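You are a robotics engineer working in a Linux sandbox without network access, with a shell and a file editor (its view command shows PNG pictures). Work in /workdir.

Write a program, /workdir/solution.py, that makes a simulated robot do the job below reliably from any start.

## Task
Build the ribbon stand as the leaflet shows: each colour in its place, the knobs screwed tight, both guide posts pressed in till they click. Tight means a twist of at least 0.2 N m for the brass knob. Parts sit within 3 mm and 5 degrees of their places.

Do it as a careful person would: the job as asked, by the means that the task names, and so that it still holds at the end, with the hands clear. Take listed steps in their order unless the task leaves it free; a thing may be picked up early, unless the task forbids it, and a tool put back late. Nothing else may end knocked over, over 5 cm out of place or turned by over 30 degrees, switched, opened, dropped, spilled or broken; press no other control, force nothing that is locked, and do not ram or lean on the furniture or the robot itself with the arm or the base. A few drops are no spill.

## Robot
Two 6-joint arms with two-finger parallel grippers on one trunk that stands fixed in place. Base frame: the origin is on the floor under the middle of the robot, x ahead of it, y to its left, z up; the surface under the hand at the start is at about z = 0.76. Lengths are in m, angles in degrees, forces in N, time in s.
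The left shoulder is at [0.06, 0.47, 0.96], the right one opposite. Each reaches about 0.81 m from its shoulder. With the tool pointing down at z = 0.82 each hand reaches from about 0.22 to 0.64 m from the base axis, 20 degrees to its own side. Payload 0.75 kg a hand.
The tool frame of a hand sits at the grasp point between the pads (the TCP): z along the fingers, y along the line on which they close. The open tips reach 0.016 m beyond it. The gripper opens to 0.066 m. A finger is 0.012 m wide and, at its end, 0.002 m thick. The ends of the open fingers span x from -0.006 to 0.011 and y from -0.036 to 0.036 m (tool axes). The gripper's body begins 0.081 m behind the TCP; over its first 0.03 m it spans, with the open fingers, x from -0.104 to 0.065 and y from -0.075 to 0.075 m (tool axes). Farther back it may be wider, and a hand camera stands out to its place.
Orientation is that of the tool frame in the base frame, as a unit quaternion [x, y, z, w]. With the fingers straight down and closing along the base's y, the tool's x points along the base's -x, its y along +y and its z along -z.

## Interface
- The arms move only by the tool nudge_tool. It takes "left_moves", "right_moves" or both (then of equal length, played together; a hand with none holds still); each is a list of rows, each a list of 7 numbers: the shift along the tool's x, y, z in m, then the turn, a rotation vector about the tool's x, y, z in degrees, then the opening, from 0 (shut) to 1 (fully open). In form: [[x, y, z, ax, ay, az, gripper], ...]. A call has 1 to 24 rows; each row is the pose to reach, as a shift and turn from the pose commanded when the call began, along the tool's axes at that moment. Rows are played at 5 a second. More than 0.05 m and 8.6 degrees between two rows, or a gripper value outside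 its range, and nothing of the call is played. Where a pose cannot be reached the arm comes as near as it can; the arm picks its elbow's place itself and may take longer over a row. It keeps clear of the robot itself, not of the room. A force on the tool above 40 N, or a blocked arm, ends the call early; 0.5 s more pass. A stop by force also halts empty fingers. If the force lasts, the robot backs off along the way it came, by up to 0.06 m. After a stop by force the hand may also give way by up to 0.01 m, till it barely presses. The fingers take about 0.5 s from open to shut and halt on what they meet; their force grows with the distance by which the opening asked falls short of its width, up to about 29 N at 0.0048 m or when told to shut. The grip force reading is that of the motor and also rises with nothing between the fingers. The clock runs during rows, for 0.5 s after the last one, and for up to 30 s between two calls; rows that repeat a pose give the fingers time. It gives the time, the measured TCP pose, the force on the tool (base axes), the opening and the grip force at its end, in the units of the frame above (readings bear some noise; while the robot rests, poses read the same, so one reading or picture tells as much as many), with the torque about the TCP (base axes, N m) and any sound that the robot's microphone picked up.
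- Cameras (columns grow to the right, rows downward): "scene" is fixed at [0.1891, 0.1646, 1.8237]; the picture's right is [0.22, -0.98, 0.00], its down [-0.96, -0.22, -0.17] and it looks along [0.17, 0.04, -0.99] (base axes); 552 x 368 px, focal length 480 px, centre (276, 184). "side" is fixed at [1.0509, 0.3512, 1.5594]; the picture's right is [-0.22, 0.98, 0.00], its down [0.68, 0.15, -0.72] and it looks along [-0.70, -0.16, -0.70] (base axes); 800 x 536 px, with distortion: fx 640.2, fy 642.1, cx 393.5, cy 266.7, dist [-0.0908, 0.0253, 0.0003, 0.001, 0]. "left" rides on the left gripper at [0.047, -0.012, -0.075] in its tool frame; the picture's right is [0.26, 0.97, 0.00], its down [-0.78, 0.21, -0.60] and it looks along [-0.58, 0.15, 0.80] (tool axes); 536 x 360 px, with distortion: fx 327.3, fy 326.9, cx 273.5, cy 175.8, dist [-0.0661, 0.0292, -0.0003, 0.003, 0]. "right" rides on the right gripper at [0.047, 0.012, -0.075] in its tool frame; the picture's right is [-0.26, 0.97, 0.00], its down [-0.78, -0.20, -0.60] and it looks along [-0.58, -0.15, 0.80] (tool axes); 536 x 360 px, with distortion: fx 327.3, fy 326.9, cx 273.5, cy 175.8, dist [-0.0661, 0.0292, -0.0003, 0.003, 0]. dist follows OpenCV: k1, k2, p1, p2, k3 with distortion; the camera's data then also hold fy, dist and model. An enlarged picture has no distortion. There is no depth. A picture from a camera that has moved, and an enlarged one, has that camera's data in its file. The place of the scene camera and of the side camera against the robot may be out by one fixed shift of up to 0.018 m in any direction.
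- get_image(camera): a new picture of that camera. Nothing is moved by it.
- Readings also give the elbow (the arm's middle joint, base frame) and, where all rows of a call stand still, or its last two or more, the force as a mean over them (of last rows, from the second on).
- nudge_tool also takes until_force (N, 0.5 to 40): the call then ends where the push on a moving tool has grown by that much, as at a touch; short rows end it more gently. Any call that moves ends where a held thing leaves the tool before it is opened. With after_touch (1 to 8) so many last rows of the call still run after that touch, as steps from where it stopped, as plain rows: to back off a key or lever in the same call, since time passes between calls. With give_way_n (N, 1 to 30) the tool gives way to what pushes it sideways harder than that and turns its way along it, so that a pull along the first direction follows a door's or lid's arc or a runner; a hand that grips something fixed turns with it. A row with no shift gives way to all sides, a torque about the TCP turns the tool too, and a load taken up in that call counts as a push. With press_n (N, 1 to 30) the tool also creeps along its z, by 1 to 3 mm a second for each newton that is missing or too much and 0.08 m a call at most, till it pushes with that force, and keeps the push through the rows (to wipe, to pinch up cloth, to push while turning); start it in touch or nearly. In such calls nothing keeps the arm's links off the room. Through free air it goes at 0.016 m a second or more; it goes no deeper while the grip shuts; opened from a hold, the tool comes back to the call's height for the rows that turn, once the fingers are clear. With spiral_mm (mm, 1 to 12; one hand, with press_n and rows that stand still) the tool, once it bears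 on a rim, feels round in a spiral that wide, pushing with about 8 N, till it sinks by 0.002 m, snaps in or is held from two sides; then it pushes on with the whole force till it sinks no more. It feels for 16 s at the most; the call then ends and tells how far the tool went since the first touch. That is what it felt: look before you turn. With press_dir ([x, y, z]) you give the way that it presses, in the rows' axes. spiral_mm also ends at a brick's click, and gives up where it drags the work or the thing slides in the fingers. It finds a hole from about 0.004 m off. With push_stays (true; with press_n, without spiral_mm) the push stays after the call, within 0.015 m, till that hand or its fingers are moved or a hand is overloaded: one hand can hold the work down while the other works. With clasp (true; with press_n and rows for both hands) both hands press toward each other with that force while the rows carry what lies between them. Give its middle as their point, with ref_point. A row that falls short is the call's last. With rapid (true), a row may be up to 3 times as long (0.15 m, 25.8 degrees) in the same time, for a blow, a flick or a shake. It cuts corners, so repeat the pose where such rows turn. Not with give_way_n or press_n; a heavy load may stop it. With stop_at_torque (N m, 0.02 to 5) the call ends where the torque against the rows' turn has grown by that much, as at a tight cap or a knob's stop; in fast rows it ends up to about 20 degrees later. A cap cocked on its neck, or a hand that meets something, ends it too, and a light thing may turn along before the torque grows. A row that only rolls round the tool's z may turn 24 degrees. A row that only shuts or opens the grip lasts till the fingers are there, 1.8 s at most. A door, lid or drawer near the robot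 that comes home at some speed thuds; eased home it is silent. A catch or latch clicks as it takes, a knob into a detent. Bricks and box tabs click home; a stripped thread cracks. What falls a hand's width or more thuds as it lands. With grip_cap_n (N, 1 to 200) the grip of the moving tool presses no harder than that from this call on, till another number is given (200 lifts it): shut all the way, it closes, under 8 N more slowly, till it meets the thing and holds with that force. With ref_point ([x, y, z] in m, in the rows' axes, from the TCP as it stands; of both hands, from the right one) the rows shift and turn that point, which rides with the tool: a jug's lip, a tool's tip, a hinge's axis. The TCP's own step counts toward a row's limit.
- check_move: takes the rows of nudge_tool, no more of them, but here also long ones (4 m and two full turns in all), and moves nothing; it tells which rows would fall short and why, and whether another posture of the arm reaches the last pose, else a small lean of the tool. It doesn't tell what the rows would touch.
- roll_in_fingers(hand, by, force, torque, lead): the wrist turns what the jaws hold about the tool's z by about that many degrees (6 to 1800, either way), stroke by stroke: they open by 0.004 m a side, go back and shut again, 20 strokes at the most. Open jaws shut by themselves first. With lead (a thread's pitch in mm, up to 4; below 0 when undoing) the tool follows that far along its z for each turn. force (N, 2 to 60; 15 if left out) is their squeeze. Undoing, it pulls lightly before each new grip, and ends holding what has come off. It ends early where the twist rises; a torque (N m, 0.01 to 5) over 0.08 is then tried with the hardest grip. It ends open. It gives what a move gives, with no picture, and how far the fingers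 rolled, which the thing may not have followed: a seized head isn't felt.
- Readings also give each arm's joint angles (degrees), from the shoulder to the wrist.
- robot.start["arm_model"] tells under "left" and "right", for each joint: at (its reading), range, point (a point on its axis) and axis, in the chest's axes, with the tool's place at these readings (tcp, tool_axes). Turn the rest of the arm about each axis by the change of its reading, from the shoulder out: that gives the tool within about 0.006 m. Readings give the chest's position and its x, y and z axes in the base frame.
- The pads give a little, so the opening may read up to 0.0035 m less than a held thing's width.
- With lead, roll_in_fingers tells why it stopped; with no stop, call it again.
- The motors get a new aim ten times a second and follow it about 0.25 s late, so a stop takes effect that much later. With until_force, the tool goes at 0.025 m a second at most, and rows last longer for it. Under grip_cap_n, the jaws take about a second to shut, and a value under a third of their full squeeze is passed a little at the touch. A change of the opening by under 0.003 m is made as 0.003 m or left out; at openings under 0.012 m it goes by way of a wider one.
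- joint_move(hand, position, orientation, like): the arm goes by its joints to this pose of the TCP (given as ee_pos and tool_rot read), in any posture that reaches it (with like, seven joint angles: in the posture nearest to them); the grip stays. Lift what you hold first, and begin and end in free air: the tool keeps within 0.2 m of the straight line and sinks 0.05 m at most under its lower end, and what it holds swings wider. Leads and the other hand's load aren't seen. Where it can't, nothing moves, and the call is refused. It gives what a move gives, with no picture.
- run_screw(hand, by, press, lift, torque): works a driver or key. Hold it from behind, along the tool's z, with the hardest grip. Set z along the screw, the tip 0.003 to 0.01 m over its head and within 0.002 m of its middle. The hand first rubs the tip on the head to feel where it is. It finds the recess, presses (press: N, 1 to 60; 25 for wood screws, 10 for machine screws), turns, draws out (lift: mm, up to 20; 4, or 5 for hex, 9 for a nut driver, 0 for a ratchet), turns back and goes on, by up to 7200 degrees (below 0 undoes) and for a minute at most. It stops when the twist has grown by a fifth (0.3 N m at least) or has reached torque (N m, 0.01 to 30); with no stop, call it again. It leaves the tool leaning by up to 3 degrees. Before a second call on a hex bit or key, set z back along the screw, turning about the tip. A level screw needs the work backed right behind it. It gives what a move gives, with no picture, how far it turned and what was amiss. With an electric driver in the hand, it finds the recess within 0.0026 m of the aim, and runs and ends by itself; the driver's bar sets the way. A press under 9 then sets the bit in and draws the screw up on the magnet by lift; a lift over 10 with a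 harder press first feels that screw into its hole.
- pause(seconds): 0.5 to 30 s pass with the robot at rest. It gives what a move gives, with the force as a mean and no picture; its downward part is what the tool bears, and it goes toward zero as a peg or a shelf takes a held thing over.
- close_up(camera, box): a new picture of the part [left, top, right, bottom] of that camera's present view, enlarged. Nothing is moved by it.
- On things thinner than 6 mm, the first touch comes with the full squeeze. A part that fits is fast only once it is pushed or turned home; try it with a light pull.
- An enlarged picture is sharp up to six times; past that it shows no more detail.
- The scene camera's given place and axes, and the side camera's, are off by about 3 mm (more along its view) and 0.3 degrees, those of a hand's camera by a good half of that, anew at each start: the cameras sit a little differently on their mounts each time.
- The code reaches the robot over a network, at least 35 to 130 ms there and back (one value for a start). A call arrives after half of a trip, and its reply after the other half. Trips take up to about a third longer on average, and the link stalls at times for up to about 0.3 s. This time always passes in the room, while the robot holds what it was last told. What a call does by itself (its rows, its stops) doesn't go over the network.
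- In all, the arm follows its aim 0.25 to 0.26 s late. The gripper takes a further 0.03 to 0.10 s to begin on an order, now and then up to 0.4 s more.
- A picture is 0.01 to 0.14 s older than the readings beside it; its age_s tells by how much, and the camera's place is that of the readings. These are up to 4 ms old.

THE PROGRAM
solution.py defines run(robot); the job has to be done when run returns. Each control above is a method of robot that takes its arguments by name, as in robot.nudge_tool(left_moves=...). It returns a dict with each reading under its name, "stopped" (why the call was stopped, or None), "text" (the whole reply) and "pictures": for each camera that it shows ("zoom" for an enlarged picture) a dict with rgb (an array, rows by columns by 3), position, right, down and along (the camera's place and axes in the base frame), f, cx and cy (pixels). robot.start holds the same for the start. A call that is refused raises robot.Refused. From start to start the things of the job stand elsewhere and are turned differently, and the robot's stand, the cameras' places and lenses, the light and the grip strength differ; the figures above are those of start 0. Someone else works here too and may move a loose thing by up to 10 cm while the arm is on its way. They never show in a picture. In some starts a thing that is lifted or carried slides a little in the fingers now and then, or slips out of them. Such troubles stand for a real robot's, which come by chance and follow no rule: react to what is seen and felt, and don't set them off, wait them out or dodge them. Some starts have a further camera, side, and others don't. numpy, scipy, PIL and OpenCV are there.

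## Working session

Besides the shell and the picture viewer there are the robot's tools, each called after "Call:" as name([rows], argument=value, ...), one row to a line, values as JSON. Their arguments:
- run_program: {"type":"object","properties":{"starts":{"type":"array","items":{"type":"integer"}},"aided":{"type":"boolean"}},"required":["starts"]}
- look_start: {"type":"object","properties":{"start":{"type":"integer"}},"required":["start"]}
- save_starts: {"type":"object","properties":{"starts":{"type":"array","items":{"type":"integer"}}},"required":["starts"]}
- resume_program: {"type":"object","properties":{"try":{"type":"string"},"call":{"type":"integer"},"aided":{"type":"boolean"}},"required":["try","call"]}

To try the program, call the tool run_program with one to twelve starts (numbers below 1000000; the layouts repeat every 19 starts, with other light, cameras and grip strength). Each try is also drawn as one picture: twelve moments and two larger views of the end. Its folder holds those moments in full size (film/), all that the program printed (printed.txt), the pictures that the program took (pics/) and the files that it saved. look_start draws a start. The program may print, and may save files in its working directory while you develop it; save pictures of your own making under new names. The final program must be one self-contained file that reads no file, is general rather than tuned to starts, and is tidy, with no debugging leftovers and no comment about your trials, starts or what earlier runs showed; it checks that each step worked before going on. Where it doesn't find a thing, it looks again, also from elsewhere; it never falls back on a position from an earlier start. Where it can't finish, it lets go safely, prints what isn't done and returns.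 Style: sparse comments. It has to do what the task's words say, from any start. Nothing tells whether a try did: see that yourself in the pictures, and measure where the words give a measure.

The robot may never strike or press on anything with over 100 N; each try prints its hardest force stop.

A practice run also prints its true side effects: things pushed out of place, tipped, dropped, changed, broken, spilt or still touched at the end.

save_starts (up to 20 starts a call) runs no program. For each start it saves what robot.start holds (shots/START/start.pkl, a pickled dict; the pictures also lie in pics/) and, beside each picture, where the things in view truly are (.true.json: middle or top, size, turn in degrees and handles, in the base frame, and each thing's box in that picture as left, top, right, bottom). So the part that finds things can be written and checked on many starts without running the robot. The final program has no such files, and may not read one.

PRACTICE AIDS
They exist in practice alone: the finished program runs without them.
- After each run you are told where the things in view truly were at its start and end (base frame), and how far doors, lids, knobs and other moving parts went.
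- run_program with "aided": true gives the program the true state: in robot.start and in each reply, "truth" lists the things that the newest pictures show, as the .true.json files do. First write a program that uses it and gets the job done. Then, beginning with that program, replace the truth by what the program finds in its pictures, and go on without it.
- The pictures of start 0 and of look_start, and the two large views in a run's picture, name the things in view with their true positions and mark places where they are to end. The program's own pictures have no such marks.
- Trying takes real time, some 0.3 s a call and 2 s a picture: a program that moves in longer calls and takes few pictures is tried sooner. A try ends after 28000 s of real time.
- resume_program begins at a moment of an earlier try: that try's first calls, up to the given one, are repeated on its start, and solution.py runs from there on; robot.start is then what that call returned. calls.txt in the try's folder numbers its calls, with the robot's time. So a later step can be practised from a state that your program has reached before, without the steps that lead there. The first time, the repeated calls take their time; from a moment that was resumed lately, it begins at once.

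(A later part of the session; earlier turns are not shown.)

```bash
cd /workdir; cat src/a_core.py src/b_calib.py
```

```text
"""Builds the ribbon stand: spacer rings, wide reels, narrow reels, top bar, knobs, guide posts."""
import contextlib
import copy
import functools
import itertools

import cv2
import numpy as np
from scipy.spatial import ConvexHull, cKDTree
from scipy.spatial.distance import cdist

TABLE = 0.76
WORK_AREA = (0.2, 0.74, -0.38, 0.94)
UP = np.array([0.0, 0.0, 1.0])
SHOULDER_JOINT = 1
FINGER = ((17, (-2, 11), 4), (-35, (-26, 22), 22), (-50, (-28, 30), 30))


class Trouble(Exception):
    """A step that did not work."""


# ---------------------------------------------------------------- geometry

def unit(v):
    v = np.asarray(v, float)
    return v / np.maximum(np.linalg.norm(v, axis=-1, keepdims=True), 1e-12)


def rot(vector):
    return cv2.Rodrigues(np.asarray(vector, float))[0]


def rotvec(R):
    axis = np.array([R[2, 1] - R[1, 2], R[0, 2] - R[2, 0], R[1, 0] - R[0, 1]]) / 2
    sin, cos = np.linalg.norm(axis), (np.trace(R) - 1) / 2
    if cos < -0.99:
        return cv2.Rodrigues(np.ascontiguousarray(R))[0].ravel()
    return axis * (np.arctan2(sin, cos) / max(sin, 1e-12))


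def turn(axis, degrees):
    return rot(unit(axis) * np.radians(degrees))


def angle(a, b):
    return float(np.degrees(np.arccos(np.clip(unit(a) @ unit(b), -1, 1))))


def swing(a, b):
    """The shortest rotation that takes direction a to b."""
    axis = np.cross(a, b)
    if np.linalg.norm(axis) < 1e-9:
        axis = np.cross(a, [0.3, 0.5, 0.8])
    return turn(axis, angle(a, b))


def heading(degrees):
    return np.array([np.cos(np.radians(degrees)), np.sin(np.radians(degrees)), 0.0])


def bearing(v):
    return float(np.degrees(np.arctan2(v[1], v[0])))


def wrap(degrees, period=360):
    return (degrees + period / 2) % period - period / 2


def pose(R=None, p=(0, 0, 0)):
    T = np.eye(4)
    T[:3, :3] = np.eye(3) if R is None else R
    T[:3, 3] = p
    return T


def inverse(T):
    return pose(T[:3, :3].T, -T[:3, :3].T @ T[:3, 3])


def apply(T, points):
    return np.asarray(points, float) @ T[:3, :3].T + T[:3, 3]


def shifted(T, shift):
    return pose(T[:3, :3], T[:3, 3] + shift)


def raised(T, height):
    return shifted(T, UP * height)


def blend(A, B, s):
    R = rot(s * rotvec(B[:3, :3] @ A[:3, :3].T)) @ A[:3, :3]
    return pose(R, A[:3, 3] + s * (B[:3, 3] - A[:3, 3]))


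def gap(A, B):
    return np.linalg.norm(A[:3, 3] - B[:3, 3]), np.degrees(np.linalg.norm(rotvec(B[:3, :3] @ A[:3, :3].T)))


def squared(R):
    u, _, vt = np.linalg.svd(np.asarray(R, float))
    return u @ vt


def hand_rotation(yaw, lean=0.0, towards=None):
    """Fingers down, the camera looking along yaw, then the fingertips swung towards a bearing."""
    towards = yaw if towards is None else towards
    return turn(heading(towards - 90), lean) @ turn(UP, yaw) @ np.diag([-1.0, 1.0, -1.0])


# ---------------------------------------------------------------- pictures

class Picture:
    """A picture with its camera; T is the camera's pose, with axes right, down and along."""

    def __init__(self, data):
        self.rgb = np.ascontiguousarray(data["rgb"])
        self.given = pose(squared(np.array([data["right"], data["down"], data["along"]]).T), data["position"])
        self.T = self.given
        self.f = float(data["f"])
        self.centre = np.array([data["cx"], data["cy"]], float) - 0.5
        self.arm = self.joints = self.opening = None
        self.other_hands = []

    def gain_against(self, other):
        """The factors that give this picture the exposure and colour cast of another one."""
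        pixels = np.stack(np.meshgrid(*(np.linspace(3, n - 4, 60) for n in self.size)), -1)
        there = other.project(self.on_level(pixels, TABLE))
        both = other.shows(there) & (self.sample(pixels, self.hidden) == 0) & (other.sample(there, other.hidden) == 0)
        return np.median(((other.sample(there) + 1.0) / (self.sample(pixels) + 1.0))[both], 0) if both.any() else 1

    def smooth(self):
        return cv2.GaussianBlur(self.rgb.astype(np.float32), (0, 0), 0.7)

    def fingers(self, margin):
        """The corners of each finger in view."""
        hands = [(self.arm.forward(self.joints + self.arm.offset), self.opening)] if self.arm else []
        return [apply(tool, np.array([(x, side * (500 * opening + y), z) for z, xs, outer in FINGER
                                      for x in xs for y in (-margin, outer)]) / 1000)
                for tool, opening in hands + self.other_hands for side in (-1, 1)]

    def hidden(self):
        """The pixels that show the fingers, or nothing."""
        mask = cv2.dilate(np.uint8(~self.rgb.any(-1)), np.ones((5, 5)))
        for corners in self.fingers(1.5):
            cv2.fillConvexPoly(mask, cv2.convexHull(self.project(corners).astype(np.int32)), 1)
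        return mask * np.uint8(255)

    def finger_faces(self):
        return [ConvexHull(corners).equations for corners in self.fingers(0)]

    def screened(self, points):
        """Whether a finger lies between the eye and each point."""
        result = np.zeros(len(points), bool)
        for faces in self.finger_faces:
            start, end = (ends @ faces[:, :3].T + faces[:, 3] for ends in (points, self.eye))
            share = start / (start - end + 1e-12)
            result |= np.where(start > end, share, 0).max(1) < np.where(start > end, 1, share).min(1)
        return result

    @property
    def eye(self):
        return self.T[:3, 3]

    @property
    def size(self):
        return np.array(self.rgb.shape[1::-1])

    def project(self, points):
        local = (np.asarray(points, float) - self.eye) @ self.T[:3, :3]
        return self.f * local[..., :2] / np.maximum(local[..., 2:], 1e-4) + self.centre

    def local_rays(self, pixels):
        xy = (np.asarray(pixels, float) - self.centre) / self.f
        return np.concatenate([xy, np.ones_like(xy[..., :1])], -1)

    def on_level(self, pixels, z):
        rays = self.local_rays(pixels) @ self.T[:3, :3].T
        return self.eye + rays * (z - self.eye[2]) / np.minimum(rays[..., 2:], -0.05)

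    def shows(self, pixels, margin=0):
        return ((pixels >= margin) & (pixels <= self.size - 1 - margin)).all(-1)

    def sample(self, pixels, image=None):
        pixels = np.asarray(pixels, np.float32)
        return cv2.remap(self.rgb if image is None else image, pixels[..., 0], pixels[..., 1], cv2.INTER_LINEAR)


class Plan:
    """A picture redrawn as seen from straight above, true to scale at one height."""

    def __init__(self, picture, z, area, step):
        self.z, self.step = z, step
        self.origin = np.array([area[0], area[2]])
        x, y = np.meshgrid(np.arange(area[0], area[1], step), np.arange(area[2], area[3], step))
        self.points = np.stack([x, y, np.full_like(x, z)], -1)
        self.pixels = picture.project(self.points)
        self.rgb = picture.sample(self.pixels)
        self.valid = picture.shows(self.pixels) & self.rgb.any(-1)

    def place(self, pixels):
        xy = self.origin + self.step * np.asarray(pixels, float)
        return np.concatenate([xy, np.full_like(xy[..., :1], self.z)], -1)


# ---------------------------------------------------------------- arms

class Arm:
    """One arm. Poses and joint angles are the true ones, that is the readings plus the calibration."""
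    JOINTS = [0, 1, 3, 4, 5, 6]
    FULL = 0.066
    STIFFNESS = np.array([3, 4.6, 4, 0.6, 0.65, 0.17])  # N m a degree

    def __init__(self, robot, name):
        self.robot, self.name = robot, name
        model = robot.start["arm_model"][name]
        chest = np.array(robot.start["chest position"])
        self.points = np.array(model["point"])[self.JOINTS] + chest
        self.axes = unit(np.array(model["axis"])[self.JOINTS])
        self.at = np.array(model["at"])[self.JOINTS]
        self.limits = np.array(model["range"])[self.JOINTS]
        self.tool = pose(squared(np.array(model["tool_axes"]).T), np.array(model["tcp"]) + chest)
        self.shoulder = self.points[1]
        self.side = 1 if name == "left" else -1
        self.hand = np.sign(self.axes[5] @ self.tool[:3, 2])
        self.camera = pose(turn(UP, 90 - 15 * self.side) @ turn([1, 0, 0], -36.6), [0.0472, -0.0125 * self.side, -0.0754])
        self.offset, self.shift, self.mount = np.zeros(6), np.zeros(3), np.eye(4)
        # How far each joint rests from its command after a move down and after a move up its scale.
        self.lag = np.array([[0.22, 2.2, 0.75, 0.3, 0.25, 0.3], [-0.22, 0.3, 0.05, -0.3, -0.25, -0.3]])
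        self.command, self.way = None, np.zeros(6)
        self.opening = self.FULL
        self.sounds = ""
        self.read(robot.start)

    def chain(self, q):
        T, origins, axes = np.eye(4), [], []
        for point, axis, change in zip(self.points, self.axes, np.radians(q - self.at)):
            origins.append(T[:3, :3] @ point + T[:3, 3])
            axes.append(T[:3, :3] @ axis)
            R = rot(axis * change)
            T = T @ pose(R, point - R @ point)
        T = T @ self.tool
        return T, np.vstack([np.cross(axes, T[:3, 3] - origins).T, np.array(axes).T])

    def forward(self, q):
        return shifted(self.chain(q)[0], self.shift)

    def converge(self, T, q):
        for _ in range(40):
            now, jacobian = self.chain(q)
            error = np.r_[T[:3, 3] - now[:3, 3], rotvec(T[:3, :3] @ now[:3, :3].T)]
            if np.abs(error).max() < 1e-6:
                return q
            step = np.linalg.solve(jacobian.T @ jacobian + 1e-7 * np.eye(6), jacobian.T @ error)
            q = q + np.degrees(step) * min(1, 0.4 / np.abs(step).max())
        return None

    def stretch(self, T):
        """The wrist's distance from the shoulder, as a share of the most that it can be."""
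        wrist = apply(T @ inverse(self.tool), self.points[4])
        length = np.linalg.norm(np.diff(self.points[[1, 2, 4]], axis=0), axis=1).sum()
        return np.linalg.norm(wrist - self.shoulder) / length

    def solve(self, T, seed=None):
        """Joint angles for a pose, or None where it is out of reach."""
        if self.stretch(T) > 0.997:
            return None
        fresh = seed is None
        if fresh:
            way = bearing(T[:3, 3] - 0.2 * T[:3, 2] - self.shoulder)
            sense = np.sign(self.axes[0, 2])
            upright = swing(T[:3, 2], -UP) @ T[:3, :3]
            seed = np.array([sense * way, 10, 90, 0, 80 - 45 * T[:3, 2] @ heading(way),
                             sense * wrap(way - bearing(-upright[:, 0]))])
        q = self.converge(shifted(T, -self.shift), seed)
        if q is None:
            return None
        if fresh:
            q[5] = wrap(q[5])
        read = q - self.offset
        inside = (read > self.limits[:, 0] + 4).all() and (read < self.limits[:, 1] - 4).all()
        return q if inside and q[2] > 18 else None

    def read(self, reply):
        x, y, z, w = unit(reply[self.name + "_tool_rot"])
        R = rot(unit([x, y, z]) * 2 * np.arctan2(np.linalg.norm([x, y, z]), w))
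        rough = np.array(reply[self.name + "_joint angles"])[self.JOINTS]
        self.given = pose(R, reply[self.name + "_ee_pos"])
        jacobian = self.chain(rough)[1]
        now = self.chain(rough)[0]
        error = np.r_[self.given[:3, 3] - now[:3, 3], rotvec(R @ now[:3, :3].T)]
        weight = np.r_[[1e4] * 3, [1e3] * 3]
        rows = np.vstack([jacobian * weight[:, None], 500 * np.eye(6)])
        self.reading = rough + np.degrees(np.linalg.lstsq(rows, np.r_[error * weight, np.zeros(6)], rcond=None)[0])
        self.width = reply[self.name + "_width"]
        self.force = np.array(reply[self.name + "_contact_force"])
        self.sounds += str(reply.get("heard") or "")
        self.reply = reply
        return reply

    @property
    def q(self):
        return self.reading + self.offset

    @property
    def T(self):
        return self.forward(self.q)

    def wait(self, seconds=0.5):
        return self.read(self.robot.pause(seconds=seconds))

    def synchronise(self):
        """Sets the command anew where the arm stands, after a call that has changed it by itself."""
        command = self.reading - self.lag.mean(0)
        T = self.chain(command)[0]
        vector = rotvec(T[:3, :3])
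        half = np.linalg.norm(vector) / 2
        with contextlib.suppress(self.robot.Refused):
            self.read(self.robot.joint_move(
                hand=self.name, position=T[:3, 3].tolist(), like=np.insert(command, 2, 0).tolist(),
                orientation=np.r_[unit(vector) * np.sin(half), np.cos(half)].tolist()))
        self.command, self.way = command, np.zeros(6)

    def play(self, commands):
        """Sends joint commands as rows, split where a step would be too long."""
        dense, last = [], self.command
        for command in commands:
            for count in itertools.count(int(np.abs(command - last).max() / 10) + 1):
                steps = np.linspace(last, command, count + 1)
                poses = [self.chain(q)[0] for q in steps]
                if (np.array([gap(A, B) for A, B in zip(poses, poses[1:])]) < [0.045, 8]).all():
                    break
            dense += list(steps[1:])
            last = command
        for first in range(0, len(dense), 24):
            part = dense[first:first + 24]
            back = inverse(self.chain(self.command)[0])
            rows = [[*D[:3, 3], *np.degrees(rotvec(D[:3, :3])), self.opening / self.FULL]
                    for D in (back @ self.chain(command)[0] for command in part)]
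            reply = self.read(self.robot.nudge_tool(**{self.name + "_moves": np.round(rows, 7).tolist()}))
            self.command = part[-1].copy()
            played(self)  #dev
            if reply["stopped"] or "out of reach" in reply["text"]:
                self.command = None
                raise Trouble("the %s arm fell short: %s" % (self.name, reply["stopped"] or "out of reach"))

    def follow(self, path, learn=True):
        """Goes through true joint angles, taking up each joint's friction ahead of its way."""
        if self.command is None:
            self.synchronise()
        here, commands = self.q, []
        ahead = self.command - self.reading
        travel = np.zeros(6)
        for q in path:
            step = q - here
            moving = np.abs(step) > 0.025
            travel = np.where(moving, np.where(step * travel > 0, travel, 0) + step, travel)
            ahead = np.where(moving, -np.where(step > 0, self.lag[1], self.lag[0]), ahead)
            commands.append(q - self.offset + ahead)
            here = np.where(moving, q, here)
        self.way = np.where(travel != 0, np.sign(travel), self.way)
        self.play(commands + commands[-1:])
        if learn:
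            for j in np.nonzero(np.abs(travel) > 0.6)[0]:
                side = int(travel[j] > 0)
                change = np.clip(self.reading[j] - self.command[j] - self.lag[side, j], -1, 1)
                self.lag[side, j] += 0.7 * change
                self.lag[1 - side, j] += 0.3 * change * (j == SHOULDER_JOINT)
                learned(self, j, side, travel[j])  #dev

    def trim(self, step):
        """Turns joints by small angles; one that turns back first crosses its slack."""
        moving = np.abs(step) > 0.03
        back = moving & (step * self.way <= 0)
        slack = -np.where(step > 0, self.lag[1], self.lag[0]) - (self.command - self.reading)
        command = self.relaxed(~moving & (np.arange(6) < 3)) + step * moving + 0.75 * slack * back
        self.way = np.where(moving, np.sign(step), self.way)
        self.play([command] * 2)

    def relaxed(self, joints=True):
        """The command with these joints in the middle of their slack, so that they do not creep on."""
        loaded = joints & (self.way != 0)
        self.way[loaded] = 0
        return np.where(loaded, self.reading - self.lag.mean(0), self.command)

    def relax(self):
        if self.command is None:
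            self.synchronise()
        if self.way.any():
            self.play([self.relaxed()])

    def slopes(self, point):
        """How far a point of the tool moves for a degree of each joint."""
        now, jacobian = self.chain(self.q)
        return np.radians(jacobian[:3] + np.cross(jacobian[3:].T, now[:3, :3] @ point).T)

    def arc(self, point):
        """The way that a point of the tool goes for each unit that the shoulder alone raises it."""
        slope = self.slopes(point)[:, SHOULDER_JOINT]
        return slope / slope[2]

    def settle(self, T, point, tolerance=0.00045, twist=2.0):
        """Trims the wrist, which steps finest, till the shoulder can lower a point to where a pose has it."""
        for attempt in range(12):
            now = self.T
            miss = apply(T, point) - apply(now, point)
            error = (miss - self.arc(point) * miss[2])[:2]
            askew = np.degrees(rotvec(T[:3, :3] @ now[:3, :3].T) @ now[:3, 2])
            ease = 1 + attempt / 9
            if np.linalg.norm(error) < tolerance * ease and abs(askew) < twist * ease:
                break
            if np.linalg.norm(error) > 0.005:
                self.go(shifted(T, -self.arc(point) * miss[2]), learn=False)
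                continue
            rows = np.vstack([self.slopes(point)[:2], 0.002 * now[:3, 2] @ self.chain(self.q)[1][3:], 5e-5 * np.eye(6)])
            wanted = np.r_[error * (np.abs(error) > tolerance / 3), 0.002 * askew, np.zeros(6)]
            step = np.linalg.lstsq(rows[:, 3:], wanted, rcond=None)[0]
            step[2] *= abs(step[2]) > 0.7 * twist
            self.trim(np.r_[0, 0, 0, step])
        log("    settled", attempt, 1000 * error, "above %.1f askew %.2f" % (-1000 * miss[2], askew))  #dev

    def sink(self, point, height):
        """Lowers a point by the shoulder alone, to a height or till it bears; returns how far it stays above."""
        j = SHOULDER_JOINT
        command = self.relaxed(np.arange(6) != j)
        command[j], self.way[j] = self.reading[j] - self.lag[1, j], 1
        for attempt in range(8):
            above = apply(self.T, point)[2] - height
            beyond = command[j] - self.reading[j] + self.lag[1, j]
            if above < 0.001 or (beyond > 0.5 and self.force[2] > 8) or beyond > 2:
                break
            command[j] += np.clip(above / -self.slopes(point)[2, j], 0.25, 0.5 if attempt else 2.5)
            self.play([command.copy()] * 2)
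        log("    sunk", attempt, "above %.1f beyond %.2f" % (1000 * above, beyond), self.force)  #dev
        return apply(self.T, point)[2] - height

    def land(self, T, point, beyond=0.0, **precision):
        """Lines a point up a little above where a pose has it, then lowers it there, or some way beyond."""
        self.go(shifted(T, 0.005 * self.arc(point)), 0.007)
        self.settle(T, point, **precision)
        return self.sink(point, apply(T, point)[2] - beyond) - beyond

    def push(self, point, force):
        """Presses a point of the tool straight down, ever harder, up to a force or till something snaps in."""
        j, command = SHOULDER_JOINT, self.command.copy()
        command[j] = max(command[j], self.reading[j] - self.lag[1, j])
        for _ in range(int(force / 2.5)):
            command = command - 3 * np.degrees(self.slopes(point)[2]) / self.STIFFNESS
            self.play([command] * 2)
            log("    push", self.force, 1000 * apply(self.T, point), self.sounds)  #dev
            if self.clicked or self.force[2] > force or np.linalg.norm(self.force) > 33:
                break
        self.way[:] = 1

    @property
    def clicked(self):
        return "snap" in self.sounds or "click" in self.sounds

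    def carry(self, point, place, learn=True):
        """Takes a point of the tool to a place without turning the tool."""
        self.go(shifted(self.T, place - apply(self.T, point)), 0.01, learn)
        return apply(self.T, point) - place

    def line(self, T, step=0.02, start=None, seed=None):
        """Joint angles along the straight way to a pose, or None."""
        start, q = (self.T, self.q) if start is None else (start, seed)
        distance, degrees = gap(start, T)
        count = int(max(distance / step, degrees / 6)) + 1
        path = []
        for k in range(count):
            q = self.solve(blend(start, T, (k + 1) / count), q)
            if q is None:
                return None
            path.append(q)
        return path

    def go(self, T, step=0.02, learn=True):
        path = self.line(T, step)
        if path is None:
            raise Trouble("a pose is out of reach")
        self.follow(path, learn)

    def shift_along(self, way):
        """Goes straight along a way, or as much of it as the arm reaches."""
        for share in (1, 0.8, 0.6, 0.4, 0.2):
            path = self.line(shifted(self.T, share * way), 0.01)
            if path:
                return self.follow(path)

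    def rise(self, height):
        self.shift_along(UP * height)

    def back_off(self, distance):
        self.shift_along(-distance * self.T[:3, 2])

    def grip(self, opening):
        self.relax()
        self.opening = float(np.clip(opening, 0, self.FULL))
        self.play([self.command] * 3)

    @property
    def rolled(self):
        return self.reading[5] * self.hand

    @property
    def twist(self):
        """The torque that resists a forward roll."""
        return -float(np.array(self.reply[self.name + "_ft_torque"]) @ self.T[:3, 2])

    def roll(self, degrees, step=23.5, **options):
        """Turns the last joint alone, about the tool's z; tells whether the torque stopped it."""
        turns = np.linspace(0, degrees, int(abs(degrees) / step) + 2)[1:]
        rows = [[0, 0, 0, 0, 0, float(a), self.opening / self.FULL] for a in turns]
        stopped = self.read(self.robot.nudge_tool(**{self.name + "_moves": rows}, **options))["stopped"]
        self.command[5] += degrees * self.hand
        self.way[5] = np.sign(degrees) * self.hand
        if stopped:
            self.command, self.way = self.reading.copy(), np.ones(6)
            if "torque" not in stopped:
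                raise Trouble("the %s arm was stopped: %s" % (self.name, stopped))
        return bool(stopped)

    def camera_pose(self, picture):
        return self.forward(picture.joints + self.offset) @ self.camera @ self.mount

    def look(self):
        self.wait()
        width, height = self.robot.start["pictures"][self.name]["rgb"].shape[1::-1]
        picture = Picture(self.robot.close_up(camera=self.name, box=[0, 0, width, height])["pictures"]["zoom"])
        picture.arm, picture.joints, picture.opening = self, self.reading, self.width
        picture.T = self.camera_pose(picture)
        return picture


# ---------------------------------------------------------------- overhead camera and calibration

class Overhead:
    def __init__(self, robot):
        self.robot = robot
        self.whole = Picture(robot.start["pictures"]["scene"])
        self.T = self.whole.given

    def enlarge(self, box):
        picture = Picture(self.robot.close_up(camera="scene", box=[int(v) for v in box])["pictures"]["zoom"])
        picture.T = self.T
        return picture

    def look(self, point, zoom=6):
        self.whole.T = self.T
        half = self.whole.size / zoom / 2
        middle = np.clip(self.whole.project(point), half, self.whole.size - half)
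        return self.enlarge(np.r_[np.round(middle - half), np.round(middle + half)])

    def survey(self, zoom=4):
        """The work area in one large picture, joined from enlarged ones."""
        self.whole = Picture(self.robot.get_image(camera="scene")["pictures"]["scene"])
        self.whole.T = self.T
        spots = Plan(self.whole, TABLE, WORK_AREA, 0.02).pixels.reshape(-1, 2)
        size = self.whole.size
        joined = Picture(self.robot.start["pictures"]["scene"])
        joined.T, joined.f, joined.centre = self.T, joined.f * zoom, (joined.centre + 0.5) * zoom - 0.5
        joined.rgb = np.zeros((size[1] * zoom, size[0] * zoom, 3), np.uint8)
        for column, row in itertools.product(range(zoom), repeat=2):
            low, high = size * [column, row] // zoom, size * [column + 1, row + 1] // zoom
            if not ((spots > low - 3) & (spots < high + 3)).all(1).any():
                continue
            tile = self.enlarge(np.r_[low, high])
            pixels = np.stack(np.meshgrid(*(np.arange(a * zoom, b * zoom) for a, b in zip(low, high))), -1)
            source = np.clip((pixels - joined.centre) * tile.f / joined.f + tile.centre, 0, tile.size - 1)
            joined.rgb[low[1] * zoom:high[1] * zoom, low[0] * zoom:high[0] * zoom] = np.clip(
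                tile.sample(source) * tile.gain_against(self.whole), 1, 255)
        return joined


def landmarks(picture):
    """Spots of texture on the table: their pixels, rough places and descriptors."""
    area = np.array(WORK_AREA) + [0.02, 0.05, 0, 0]
    if picture.arm:
        area = np.clip(np.repeat(picture.eye[:2], 2) + [-0.42, 0.42, -0.42, 0.42], area[[0, 0, 2, 2]], area[[1, 1, 3, 3]])
    plan = Plan(picture, TABLE, area, 0.0007)
    valid = plan.valid & ((plan.points - picture.eye) @ picture.T[:3, 2] > 0.05)
    valid &= picture.sample(plan.pixels, picture.hidden) == 0
    grey = np.log(cv2.cvtColor(plan.rgb, cv2.COLOR_RGB2GRAY).astype(np.float32) + 15)
    weight = valid.astype(np.float32)
    grey -= cv2.GaussianBlur(grey * weight, (0, 0), 20) / (cv2.GaussianBlur(weight, (0, 0), 20) + 1e-6)
    grey = np.clip(128 + 260 * grey * weight, 0, 255).astype(np.uint8)
    sift = cv2.SIFT_create(nfeatures=3000 if picture.arm else 12000, contrastThreshold=0.012)
    spots, descriptors = sift.detectAndCompute(grey, cv2.erode(valid.astype(np.uint8), np.ones((13, 13))))
    if not spots:
        return np.zeros((0, 2)), np.zeros((0, 3)), np.zeros((0, 128), np.float32)
    places = plan.place([spot.pt for spot in spots])
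    return picture.project(places), places, np.sqrt(descriptors / descriptors.sum(1, keepdims=True))


def common_landmarks(a, b):
    a, b = ([part[cKDTree(other[1]).query(one[1], distance_upper_bound=0.11)[0] < 1] for part in one]
            for one, other in ((a, b), (b, a)))
    if min(len(a[0]), len(b[0])) < 20:
        return None
    likeness = (a[2] @ b[2].T) * (cdist(a[1], b[1], "sqeuclidean") < 0.11 ** 2)
    rows, best = np.arange(len(likeness)), likeness.argmax(1)
    first, mutual = likeness[rows, best], likeness.argmax(0)[best] == rows
    likeness[rows, best] = 0
    good = np.nonzero(mutual & (first > 0.85) & (1 - first < 0.64 * (1 - likeness.max(1))))[0]
    if len(good) < 14:
        return None
    H, inliers = cv2.findHomography(a[1][good, :2] * 1000, b[1][best[good], :2] * 1000, cv2.RANSAC, 4.0)
    if H is None or inliers.sum() < 14:
        return None
    good = np.random.default_rng(0).permutation(good[inliers.ravel() > 0])[:80]
    return a[0][good], b[0][best[good]]


def calibrate(arms, overhead, pictures):
    """Finds joint offsets and camera mounts such that all pictures agree on the table's texture."""
    found = [landmarks(picture) for picture in pictures]
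    first, second, rays_a, rays_b = [], [], [], []
    for i, j in itertools.combinations(range(len(pictures)), 2):
        common = common_landmarks(found[i], found[j])
        if common:
            first += [i] * len(common[0])
            second += [j] * len(common[0])
            rays_a.append(pictures[i].local_rays(common[0]))
            rays_b.append(pictures[j].local_rays(common[1]))
    for arm in arms:
        if sum(pictures[i].arm is arm for i in set(first + second)) < 6:
            raise Trouble("too few pictures of the %s hand match" % arm.name)
    rays_a, rays_b = np.vstack(rays_a), np.vstack(rays_b)

    def adopt(x):
        for arm, y in zip(arms, x[:30].reshape(2, 15)):
            arm.offset, arm.mount, arm.shift = y[:6], pose(rot(np.radians(y[9:12])), y[6:9] / 1000), y[12:] / 1000
        given = overhead.whole.given
        overhead.T = pose(rot(np.radians(x[33:36])) @ given[:3, :3], given[:3, 3] + x[30:33] / 1000)
        for picture in pictures:
            picture.T = picture.arm.camera_pose(picture) if picture.arm else overhead.T
        return np.array([picture.T for picture in pictures])

    def misfit(x):
        poses, hits, slopes = adopt(x), [], []
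        for index, rays in ((first, rays_a), (second, rays_b)):
            way = np.einsum("nij,nj->ni", poses[index, :3, :3], rays)
            slopes.append(way[:, :2] / way[:, 2:])
            hits.append(poses[index, :2, 3] + slopes[-1] * (TABLE + x[36] / 1000 - poses[index, 2, 3:]))
        miss, parallax = 1000 * (hits[0] - hits[1]), unit(slopes[0] - slopes[1])
        return np.r_[miss[:, 0] * parallax[:, 1] - miss[:, 1] * parallax[:, 0], (miss * parallax).sum(1)]

    per_arm = np.r_[1, 1, 1, 3, 3, 3, 2, 2, 3, [0.2] * 3, [0.3] * 3]
    spread = np.r_[per_arm, per_arm, [12] * 3, [0.3] * 3, 3]
    x, count = np.zeros(37), len(first)
    for scale in (30, 20, 10, 5, 3, 2, 1, 1, 0.6, 0.6, 0.6, 0.6, 0.6, 0.6):
        r = misfit(x)
        slope = np.array([(misfit(x + d) - r) / 0.01 for d in 0.01 * np.eye(37)]).T
        weight = 1 / (1 + (r / scale) ** 2) ** 2
        weight[count:] *= weight[:count]
        weight *= 0.2 / scale ** 2
        x = x - np.linalg.solve(slope.T @ (slope * weight[:, None]) + np.diag(spread ** -2),
                                slope.T @ (weight * r) + x / spread ** 2)
    error = np.median(np.abs(misfit(x)[:count]))
    log("calibration", count, round(error, 2), x)  #dev
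    if error > 1.2:
        raise Trouble("the pictures do not agree")
    return TABLE + x[36] / 1000
```

```bash
cd /workdir; cat src/c_model.py src/d_find.py
```

```text
# ---------------------------------------------------------------- shapes

class Shape:
    """Solids and visible edges of a thing in its own frame, given in mm."""

    def __init__(self, rods=(), blocks=(), circles=(), lobes=()):
        self.rods = np.reshape(rods, (-1, 5)) / 1000  # x, y, radius, low, high
        self.blocks = np.reshape(blocks, (-1, 4)) / 1000  # half length, half width, low, high
        lines = [(np.zeros((0, 3)),) * 2]
        for x, y, radius, z, *wave in np.reshape(circles, (-1, 4)).tolist() + list(lobes):
            count = int(max(16, 3 * radius))
            phase = (np.arange(count)[:, None] + [0, 0.01]) * 2 * np.pi / count
            reach = radius + (wave[0] * np.cos(wave[1] * phase) if wave else 0)
            points = np.stack([x + reach * np.cos(phase), y + reach * np.sin(phase), z + 0 * phase], -1) / 1000
            lines.append((points[:, 0], unit(points[:, 1] - points[:, 0])))
        self.hulls = [np.array(list(itertools.product((-a, a), (-b, b), ends))) for a, b, *ends in self.blocks]
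        for corners in self.hulls:
            lines += [self.segment(p, q, 0.005) for p, q in itertools.combinations(corners, 2) if (p != q).sum() == 1]
        self.lines = [np.vstack(part) for part in zip(*lines)]
        self.hulls += [np.array([[x, y, z] + r * heading(k) for z in ends for k in range(0, 360, 15)])
                       for x, y, r, *ends in self.rods]
        self.points = np.vstack(self.hulls)
        self.low, self.high = self.points.min(0), self.points.max(0)
        self.middle, self.radius = (self.low + self.high) / 2, np.linalg.norm(self.high - self.low) / 2

    @staticmethod
    def segment(a, b, step):
        count = int(np.linalg.norm(b - a) / step) + 1
        return a + (np.arange(count)[:, None] + 0.5) / count * (b - a), np.tile(unit(b - a), (count, 1))

    def edges(self, eye):
        """Points and directions of the edges, with the rods' outlines as seen from an eye."""
        lines = [self.lines]
        for x, y, radius, low, high in self.rods:
            way = eye - [x, y, 0]
            if np.hypot(*way[:2]) > 1.5 * radius:
                for side in (-1, 1):
                    foot = [x, y, 0] + radius * heading(
                        bearing(way) + side * np.degrees(np.arccos(radius / np.hypot(*way[:2]))))
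                    lines.append(self.segment(foot + UP * low, foot + UP * high, 0.002))
        return [np.vstack(part) for part in zip(*lines)]

    def distance(self, points):
        x, y, z = np.moveaxis(points, -1, 0)
        solids = [(np.hypot(x - a, y - b) - r, np.maximum(low - z, z - high)) for a, b, r, low, high in self.rods]
        solids += [(np.abs(x) - a, np.abs(y) - b, np.maximum(low - z, z - high)) for a, b, low, high in self.blocks]
        return np.min([np.sqrt(sum(np.maximum(d, 0) ** 2 for d in sides)) + np.minimum(np.max(sides, 0), 0)
                       for sides in solids], 0)


def reel_shape(height):
    return Shape(rods=[(0, 0, 28, 0, 1.5), (0, 0, 26.3, 1.5, height - 1.5), (0, 0, 28, height - 1.5, height)],
                 circles=[(0, 0, 28, 0), (0, 0, 28, height), (0, 0, 13.7, height), (0, 0, 8.65, height)])


# The base's y points from the row of holes to the row of spindles.
SPINDLES = [(-82, 18), (0, 18), (82, 18)]
HOLES = [(-41, -40), (41, -40)]
BASE = Shape(blocks=[(125, 60, 0, 22)],
             rods=[(x, y, *size) for x, y in SPINDLES for size in ((8, 22, 78.6), (6.5, 78.6, 80.6), (2.9, 80.6, 96.3))],
             circles=[(x, y, *size) for x, y in SPINDLES for size in ((8, 22), (6.5, 80.6), (2, 97.3))]
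             + [(x, y, 4.7, 21.8) for x, y in HOLES])
RING = Shape(rods=[(0, 0, 18, 0, 11)], circles=[(0, 0, 18, 0), (0, 0, 18, 11), (0, 0, 8.7, 11)])
WIDE_REEL, NARROW_REEL = reel_shape(29), reel_shape(16)
BAR = Shape(blocks=[(102, 12, 0, 10)], circles=[(x, 0, 3.7, 10) for x, _ in SPINDLES] * 3)
KNOB = Shape(rods=[(0, 0, 8, 0, 9.3), (0, 0, 13.5, 9.3, 20.3)], circles=[(0, 0, 8, 0)],
             lobes=[(0, 0, 13.5, 9.2, 0.6, 8), (0, 0, 12.8, 20.9, 0.6, 8)])
POST_BODY = Shape(rods=[(0, 0, 8, 11, 15), (0, 0, 6, 15, 52), (0, 0, 7.9, 52, 56.1)])
PEG = Shape(rods=[(0, 0, 4, 0.5, 10)], circles=[(0, 0, 3.1, 0)])
POST = Shape(rods=[(0, 0, 4, 0.5, 11), *1000 * POST_BODY.rods],
             circles=[(0, 0, *size) for size in ((3.1, 0), (8, 11), (8, 15), (8, 15), (6.1, 15.1), (6.1, 51.9),
                                                 (7.9, 52), (7.1, 56.8))])
LONG_BOARD = Shape(blocks=[(140, 95, 0, 8)])
HOLDERS = [(-45, -70), (45, -70)]
HOLDER_PAIR = Shape(rods=[(x, y, 9, 8, 20) for x, y in HOLDERS])
SHORT_BOARD = Shape(blocks=[(115, 100, 0, 8)], rods=1000 * HOLDER_PAIR.rods,
                    circles=[(x, y, radius, 20) for x, y in HOLDERS for radius in (9, 4.6)])
LEAFLET = Shape(blocks=[(5, 220, 0, 310)])
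PLATFORM = Shape(blocks=[(180, 610, 780, 835)], rods=[(60, y, 85, 835, 1000) for y in (-470, 470)])


class Thing:
    def __init__(self, name, shape, T=None):
        self.name, self.shape, self.T = name, shape, T
        self.shaky = False

    @property
    def middle(self):
        return apply(self.T, self.shape.middle)

    @property
    def axis(self):
        return self.T[:3, 2]

    def at(self, T):
        return Thing(self.name, self.shape, T)


def clearance(points, things, enough=0.02):
    """The distance of each point from the nearest thing, up to a distance that is enough."""
    result = np.full(points.shape[:-1], enough)
    for thing in things:
        local = apply(inverse(thing.T), points)
        near = ((local > thing.shape.low - enough) & (local < thing.shape.high + enough)).all(-1)
        if near.any():
            result[near] = np.minimum(result[near], thing.shape.distance(local[near]))
    return result


# ---------------------------------------------------------------- fitting shapes to pictures

SIGHT = np.r_[np.geomspace(0.0008, 0.025, 18), np.arange(0.03, 0.2, 0.006)]


class Evidence:
    """The colour steps that pictures show across a thing's visible edges. Moves are in mm and degrees."""

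    def __init__(self, thing, pictures, others, reach):
        self.depth = max(6, int(reach))
        parts = [self.gather(thing, picture, others, reach) for picture in pictures]
        self.slopes, self.offsets, self.strengths = (np.vstack(part) for part in zip(*parts))
        self.count = len(self.slopes)

    def gather(self, thing, picture, others, reach):
        points, ways = thing.shape.edges(apply(inverse(thing.T), picture.eye))
        points, ways = apply(thing.T, points), ways @ thing.T[:3, :3].T
        rays = unit(picture.eye - points)
        sight = points[:, None] + SIGHT[:, None] * rays[:, None]
        pixels = picture.project(points)
        seen = picture.shows(pixels, 4) & (np.abs((rays * ways).sum(1)) < 0.95)
        seen[seen] = clearance(sight[seen], [thing, *others], 0.001).min(1) > -0.0002
        seen &= ~picture.screened(points)
        if not seen.any():
            return np.zeros((0, 6)), np.zeros((0, self.depth)), np.zeros((0, self.depth))
        points, ways, rays, pixels = points[seen], ways[seen], rays[seen], pixels[seen]
        across = unit(np.cross(rays, ways))
        along = unit(picture.project(points + 0.001 * ways) - pixels)
        normal = along[:, ::-1] * [1, -1]
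        scale = ((picture.project(points + 0.001 * across) - pixels) * normal).sum(1)
        step = max(0.5, np.median(np.abs(scale)) / 8)
        half = int(reach * np.median(np.abs(scale)) / step) + 6
        spots = pixels[:, None] + step * np.arange(-half, half + 1)[:, None] * normal[:, None]
        profile = np.mean([picture.sample(spots + 2 * k * step * along[:, None], picture.smooth)
                           for k in range(-2, 3)], 0)
        change = np.linalg.norm(profile[:, 2:] - profile[:, :-2], axis=2) / (profile[:, 1:-1].mean(2) + 30)
        clear = picture.sample(spots, picture.hidden) == 0
        change *= ((clear | ~clear[:, half, None]) & picture.shows(spots, 3))[:, 1:-1]
        before, here, after = change[:, :-2], change[:, 1:-1], change[:, 2:]
        peaks = np.where((here > before) & (here >= after) & (before * after > 0), here, 0)
        offsets = np.arange(2 - half, half - 1) + (after - before) / np.maximum(4 * here - 2 * (before + after), 1e-6)
        best = np.argsort(-peaks, axis=1)[:, :self.depth]
        peaks, offsets = np.take_along_axis(peaks, best, 1), np.take_along_axis(offsets, best, 1)
        slopes = np.c_[across, np.cross(1000 * (points - thing.middle), across) * np.pi / 180]
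        return slopes, offsets * step / scale[:, None], peaks ** 2 / (peaks ** 2 + 0.06 ** 2)

    def likeness(self, moves, blur):
        miss = self.offsets - (moves @ self.slopes.T)[..., None]
        return self.strengths * np.exp(-0.5 * np.minimum((miss / blur) ** 2, 50))

    def support(self, moves, blur=0.4):
        return self.likeness(moves, blur).max(-1).sum(-1) / max(self.count, 1)

    def settle(self, move, blurs, stiffness, home):
        for blur in np.repeat(blurs, 3):
            share = self.likeness(move, blur) * self.strengths
            share *= 0.1 / blur ** 2 / (share.sum(1, keepdims=True) + 0.15)
            move = np.linalg.solve(self.slopes.T @ (self.slopes * share.sum(1, keepdims=True)) + stiffness,
                                   self.slopes.T @ (share * self.offsets).sum(1) + stiffness @ home)
        return move


def fit(thing, pictures, others, spread, axes=np.eye(3)):
    """The pose that suits the pictures best, and the share of its edges that they show (NaN if out of sight).

    spread tells how far off the thing's pose may be along and about the axes, in mm and degrees.
    """
    root = np.kron(np.eye(2), axes) * np.maximum(spread, 0.01)
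    stiffness, first = np.linalg.inv(root @ root.T), thing
    random = np.random.default_rng(0)

    def moved(thing, move):
        R = rot(np.radians(move[3:]))
        return thing.at(pose(R, thing.middle + move[:3] / 1000 - R @ thing.middle) @ thing.T)

    def home(thing):
        return np.r_[1000 * (first.middle - thing.middle), np.degrees(rotvec(first.T[:3, :3] @ thing.T[:3, :3].T))]

    reach = min(2.5 * max(*spread[:3], 12 * thing.shape.radius * max(spread[3:])) + 1.5, 16)
    evidence, trials = Evidence(thing, pictures, others, reach), []
    guesses = random.normal(size=(int(150 * reach), 6)) @ root.T
    scores = np.concatenate([evidence.support(part, 0.9) for part in np.array_split(guesses, int(reach))])
    for guess in [np.zeros(6), *guesses[np.argsort(-scores)[:int(reach / 2) + 2]]]:
        trial = moved(thing, evidence.settle(guess, [1.0, 0.6], stiffness, np.zeros(6)))
        if any(np.abs(home(trial) - home(other)).max() < 0.7 for _, other, _ in trials):
            continue
        for blurs in ([0.7, 0.5], [0.35, 0.25]):
            close = Evidence(trial, pictures, others, 2.5)
            move = close.settle(np.zeros(6), blurs, stiffness, home(trial))
            trial = moved(trial, move)
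        support = close.support(move) if close.count >= 25 else np.nan
        trials.append((support - 0.004 * home(trial) @ stiffness @ home(trial), trial, support))
    _, best, support = max(trials, key=lambda trial: np.nan_to_num(trial[0], nan=-9))
    return best.T, support


def right_way_round(post, pictures, others):
    """The pose of a post, turned end for end if its peg shows at the other end: the rest looks alike both ways."""
    def showing(T):
        evidence = Evidence(Thing("peg", PEG, T), pictures, [*others, Thing("body", POST_BODY, post.T)], 2.5)
        return (evidence.support(np.zeros(6), 0.5) - 0.3) * evidence.count

    flipped = post.T @ pose(turn([1, 0, 0], 180), UP * 0.0673)
    log("    peg %.1f %.1f" % (showing(post.T), showing(flipped)))  #dev
    return flipped if showing(flipped) > showing(post.T) + 2 else post.T


# ---------------------------------------------------------------- finding things

# Log colour against that of the boards: red over green, blue over green, brightness; and how far each may stray.
MATERIALS = {
    "wood": ((0, 0, -0.1), (0.12, 0.16, 0.45)),
    "dark wood": ((0.17, 0.14, -0.65), (0.19, 0.15, 0.65)),
    "black": ((-0.17, 0.35, -0.95), (0.16, 0.16, 0.75)),
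    "steel": ((-0.2, 0.36, 0), (0.14, 0.17, 0.85)),
    "paper": ((-0.15, 0.29, 0.3), (0.09, 0.11, 0.5)),
    "brass": ((0.1, -0.7, -0.1), (0.25, 0.38, 0.8)),
    "red": ((0.9, 0.36, -0.95), (0.35, 0.2, 0.6)),
    "yellow": ((0.05, -0.75, 0.05), (0.2, 0.35, 0.55)),
    "green": ((-0.9, -0.12, -0.35), (0.4, 0.25, 0.6)),
    "white": ((-0.18, 0.33, 0.6), (0.12, 0.14, 0.35)),
    "purple": ((0.18, 0.95, -0.55), (0.18, 0.28, 0.6)),
    "blue": ((-0.55, 0.88, -0.2), (0.28, 0.28, 0.6)),
}
RISER = 0.008
UPRIGHT, LYING, UPSIDE_DOWN = (turn([0, 1, 0], degrees) for degrees in (0, 90, 180))


def log_colour(rgb):
    red, green, blue = np.moveaxis(np.log(rgb + np.float32(4)), -1, 0)
    return np.stack([red - green, blue - green, green], -1)


def board_colour(picture):
    colours = log_colour(Plan(picture, TABLE, (0.3, 0.55, -0.25, 0.75), 0.003).rgb).reshape(-1, 3)
    middle = np.array([0.2, -0.38, 4.8])
    for width in ((0.25, 0.25, 1), (0.15, 0.15, 0.6), (0.1, 0.1, 0.5)):
        middle = np.median(colours[(np.abs(colours - middle) < width).all(1)], 0)
    return middle


def near_edge(picture, table):
    """The x of the table's near edge: the one step in colour that runs all along it."""
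    plan = Plan(picture, table, (WORK_AREA[0], 0.36, -0.25, 0.8), 0.002)
    colours = cv2.blur(log_colour(plan.rgb), (1, 9))
    steps = np.linalg.norm(colours[:, 4:] - colours[:, :-4], axis=2) * plan.valid[:, :-4]
    return plan.points[0, 2 + np.percentile(steps, 25, axis=0).argmax(), 0]


def floor_behind(picture, point, things, table):
    """The height at which the line of sight through a point meets a thing or the table."""
    levels = np.arange(table + 0.115, table, -0.0005)
    way = point - picture.eye
    inside = clearance(picture.eye + np.outer((levels - picture.eye[2]) / way[2], way), things) < 0
    return levels[inside.argmax()] if inside.any() else table


def attitudes(shape, fallen):
    """The ways in which a thing may rest."""
    ways = {POST: [LYING, UPRIGHT, UPSIDE_DOWN], KNOB: [UPRIGHT, UPSIDE_DOWN, LYING, turn([0, 1, 0], 57)],
            BAR: [UPRIGHT, turn([1, 0, 0], 90)]}.get(shape, [UPRIGHT, LYING])
    return ways if fallen else ways[:1]


def resting(shape, R, point):
    """The pose of a shape with its middle above a point and its lowest part at that point's height."""
    return pose(R, point - R @ shape.middle - UP * ((shape.points - shape.middle) @ R[2]).min())


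def tipped(shape, T, boards, table):
    """The pose of a ring or reel at about this place, had it tipped off a board's edge; an empty list if far from one."""
    foot, radius = np.r_[apply(T, shape.middle)[:2], table], shape.high[0]
    ways = np.array([heading(way) for way in range(0, 360, 15)])
    over = clearance(foot + UP * 0.004 + radius * ways, boards) < 0
    if not 0 < over.mean() < 0.7:
        return []
    tilt = np.arctan(0.008 / radius / (1 + np.cos(np.pi * min(over.mean(), 0.5))))
    return [resting(shape, rot(tilt * unit(np.cross(ways[over].sum(0), UP))), foot)]


def grain(image, blur, faint):
    """The direction of an image's steps at each pixel, as the cosine and sine of twice its angle."""
    across, down = (np.atleast_3d(cv2.Scharr(image, cv2.CV_32F, k, 1 - k, scale=1 / 32)) for k in (1, 0))
    parts = np.stack([across ** 2 - down ** 2, 2 * across * down, across ** 2 + down ** 2], -1).sum(2)
    parts = cv2.GaussianBlur(parts, (0, 0), blur)
    return parts[..., :2] / (parts[..., 2:] + faint ** 2)


class Finder:
    """Looks in one picture for patches with the colour and the outline of a thing."""
    STEP = 0.0015

    def __init__(self, picture, reference, world, area=WORK_AREA):
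        self.picture, self.table, self.layers = picture, world.table, {}
        self.plan = Plan(picture, self.table + 0.015, area, self.STEP)
        self.free = self.plan.valid & (picture.sample(self.plan.pixels, picture.hidden) == 0)
        self.free &= (self.plan.points - picture.eye) @ picture.T[:3, 2] > 0.05
        self.free &= picture.on_level(self.plan.pixels, self.table)[..., 0] > world.edge - 0.005
        self.colour = log_colour(self.plan.rgb * np.float32(picture.gain_against(reference))) - board_colour(reference)
        self.grain = grain(np.log(self.plan.rgb + np.float32(20)), 1.2, 0.07)
        before = log_colour(reference.sample(reference.project(self.plan.points))) - board_colour(reference)
        self.changed = (np.abs(cv2.blur(self.colour - before, (3, 3))) > [0.12, 0.12, 0.2]).any(-1)

    def layer(self, material):
        if material not in self.layers:
            middle, width = MATERIALS[material]
            self.layers[material] = 1 / (1 + (((self.colour - middle) / width) ** 2).sum(-1) ** 3)
            if material == "steel":
                glint = cv2.GaussianBlur(cv2.Laplacian(np.float32(self.colour), -1) ** 2, (0, 0), 1.5).sum(-1)
                self.layers[material] *= glint / (glint + 0.08)
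        return np.float32(self.free * self.layers[material])

    def silhouette(self, thing):
        mask = np.zeros(self.free.shape, np.uint8)
        for hull in thing.shape.hulls:
            spots = self.picture.on_level(self.picture.project(apply(thing.T, hull)), self.plan.z)
            pixels = np.int32(16 * (spots[:, :2] - self.plan.origin) / self.STEP)
            cv2.fillConvexPoly(mask, cv2.convexHull(pixels), 1, shift=4)
        return mask

    def unchanged(self, thing):
        """Whether the place of a thing looks as it did in the reference picture."""
        inside = self.silhouette(thing) > 0
        return self.changed[inside].sum() < 0.15 * inside.sum()

    def without(self, things, changes_only=False):
        """The same search, leaving out the pixels of known things, and those that have not changed if asked."""
        other = copy.copy(self)
        for thing in things:
            other.free = other.free & (cv2.dilate(self.silhouette(thing), np.ones((3, 3))) == 0)
        if changes_only:
            patches = cv2.erode(np.uint8(self.changed & other.free), np.ones((2, 2)))
            other.free = other.free & (cv2.dilate(patches, np.ones((11, 11))) > 0)
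        return other

    def cover(self, thing):
        """The share of a thing's silhouette that has its colour."""
        inside = self.silhouette(thing) > 0
        return float(self.layer(KINDS[thing.name][1])[inside].sum() / max(inside.sum(), 1))

    def miscoloured(self, thing):
        """Whether another kind of the same shape has more of a thing's colour."""
        return any(self.cover(Thing(name, shape, thing.T)) > self.cover(thing) + 0.1
                   for name, (shape, _) in KINDS.items() if shape is thing.shape)

    def leaflet(self):
        """The leaflet, by the white strip along its foot."""
        def outline(step):
            x, y = np.meshgrid(*[np.arange(-80, 81) * step] * 2)
            depth = np.where(x < -0.002, 0.002 - x / 4, -x)
            return np.float32(np.where(x > 0.02, 1, np.maximum(depth, np.abs(y) - 0.215)))

        _, spot, degrees = next(self.patches("paper", outline, np.arange(-24, 25, 1.5), 1, 2))
        foot = self.picture.on_level(self.picture.project(spot), self.table) + [0.003, 0, 0]
        return Thing("leaflet", LEAFLET, pose(turn(UP, degrees) @ turn([0, 1, 0], 30), foot))

    def patches(self, material, outline, turns, count, coarse):
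        """The best places and turns for an outline, given as a function from points to distances."""
        step = self.STEP * coarse
        layers = np.dstack([self.layer(material), self.grain * self.free[..., None]])
        layers = cv2.split(np.ascontiguousarray(cv2.blur(layers, (coarse, coarse))[::coarse, ::coarse]))
        distance = outline(step)
        best, best_turn = np.full(layers[0].shape, -1.0), np.zeros(layers[0].shape)
        for degrees in turns:
            matrix = cv2.getRotationMatrix2D([len(distance) // 2] * 2, -float(degrees), 1)
            turned = cv2.warpAffine(distance, matrix, distance.shape, borderMode=cv2.BORDER_REPLICATE)
            inside, rim, around = ((turned > low) & (turned <= high) for low, high in
                                   ((-1, -0.001), (-0.002, 0.002), (0.002, 0.008 + step)))
            kernels = np.dstack([inside / inside.sum() - 0.4 * around / around.sum(),
                                 grain(turned, 0.5, 1e-5) * rim[..., None] / rim.sum()])
            score = sum(cv2.filter2D(layer, -1, kernel, borderType=cv2.BORDER_CONSTANT)
                        for layer, kernel in zip(layers, cv2.split(np.float32(kernels)))) / 2
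            best, best_turn = np.maximum(best, score), np.where(score > best, degrees, best_turn)
        for _ in range(count):
            row, column = np.unravel_index(best.argmax(), best.shape)
            yield best[row, column], self.plan.place(np.array([column, row]) * coarse), best_turn[row, column]
            cv2.circle(best, (int(column), int(row)), int(0.024 * coarse / step), -1, -1)

    def guesses(self, name, R, known, count, fallen):
        shape, material = KINDS[name]
        large = shape.radius > 0.08
        half = np.ptp(shape.points @ R[2]) / 2

        def outline(step):
            span = np.arange(-int(shape.radius / step) - 8, int(shape.radius / step) + 9) * step
            points = np.stack(np.meshgrid(span, span, np.linspace(-0.9, 0.9, 5) * half), -1) @ R + shape.middle
            return np.float32(shape.distance(points).min(2))

        turns = range(0, 180, 4) if large else range(0, 180, 10) if abs(R[2, 2]) < 0.9 else [0]
        floors = [] if shape is BASE else [thing for thing in known if fallen or thing.shape.radius > 0.08]
        for score, spot, degrees in self.patches(material, outline, turns, count, 2 if large else 1):
            if score > 0.2:
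                near = [spot] if large else [spot + 0.008 * heading(way) for way in range(0, 360, 90)]
                levels = sorted(floor_behind(self.picture, point, floors, self.table) for point in near)
                height = shape.blocks[0, 3] if large else half
                for floor in [levels[-1], levels[0]] if fallen and np.ptp(levels) > 0.004 else levels[-1:]:
                    floor += RISER * (shape is BAR and not fallen)
                    foot = self.picture.on_level(self.picture.project(spot), floor + height) - UP * height
                    for further in range(0, 360, 360 if len(turns) == 1 else 45 if shape is KNOB else 180):
                        yield resting(shape, turn(UP, degrees + further) @ R, foot)

    def find(self, name, known, count, fallen=False):
        """Things of a kind with their merits, the most likely first."""
        shape, found = KINDS[name][0], []
        spare = {POST: 4, RING: 2}.get(shape, 1)
        poses = [T for R in attitudes(shape, fallen) for T in self.guesses(name, R, known, count + spare, fallen)]
        if shape in (RING, WIDE_REEL, NARROW_REEL):
            boards = [board for board in known if board.shape in (LONG_BOARD, SHORT_BOARD)]
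            poses += [leaning for T in poses if T[2, 2] > 0.9 for leaning in tipped(shape, T, boards, self.table)]
        if shape is POST:
            poses += [board.T @ pose(None, [x / 1000, y / 1000, 0.009])
                      for board in known if board.shape is SHORT_BOARD for x, y in HOLDERS]
        spread = [3, 3, 2.5, 9, 9, 15 if shape is KNOB else 4]
        if shape.radius > 0.08:
            spread = [3, 3, 4, 5, 5, 1.5] if fallen else [3, 3, 1, 0.1, 0.1, 1.5]
        for T in poses:
            thing = Thing(name, shape, T)
            thing.T, support = fit(thing, [self.picture], known, spread)
            if not self.miscoloured(thing):
                found.append((np.nan_to_num(support) * self.cover(thing) ** 0.5, thing))
        chosen = []
        for merit, thing in sorted(found, key=lambda item: -item[0]):
            if all(np.linalg.norm(thing.middle - other.middle) > 0.016 for _, other in chosen):
                chosen.append((merit, thing))
        return chosen


KINDS = {"long board": (LONG_BOARD, "wood"), "short board": (SHORT_BOARD, "wood"),
         "base": (BASE, "dark wood"), "top bar": (BAR, "dark wood"),
         **{colour + " reel": (WIDE_REEL, colour) for colour in ("red", "yellow", "green")},
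         **{colour + " reel": (NARROW_REEL, colour) for colour in ("white", "purple", "blue")},
         "spacer ring": (RING, "black"), "knob": (KNOB, "brass"), "guide post": (POST, "steel")}
```

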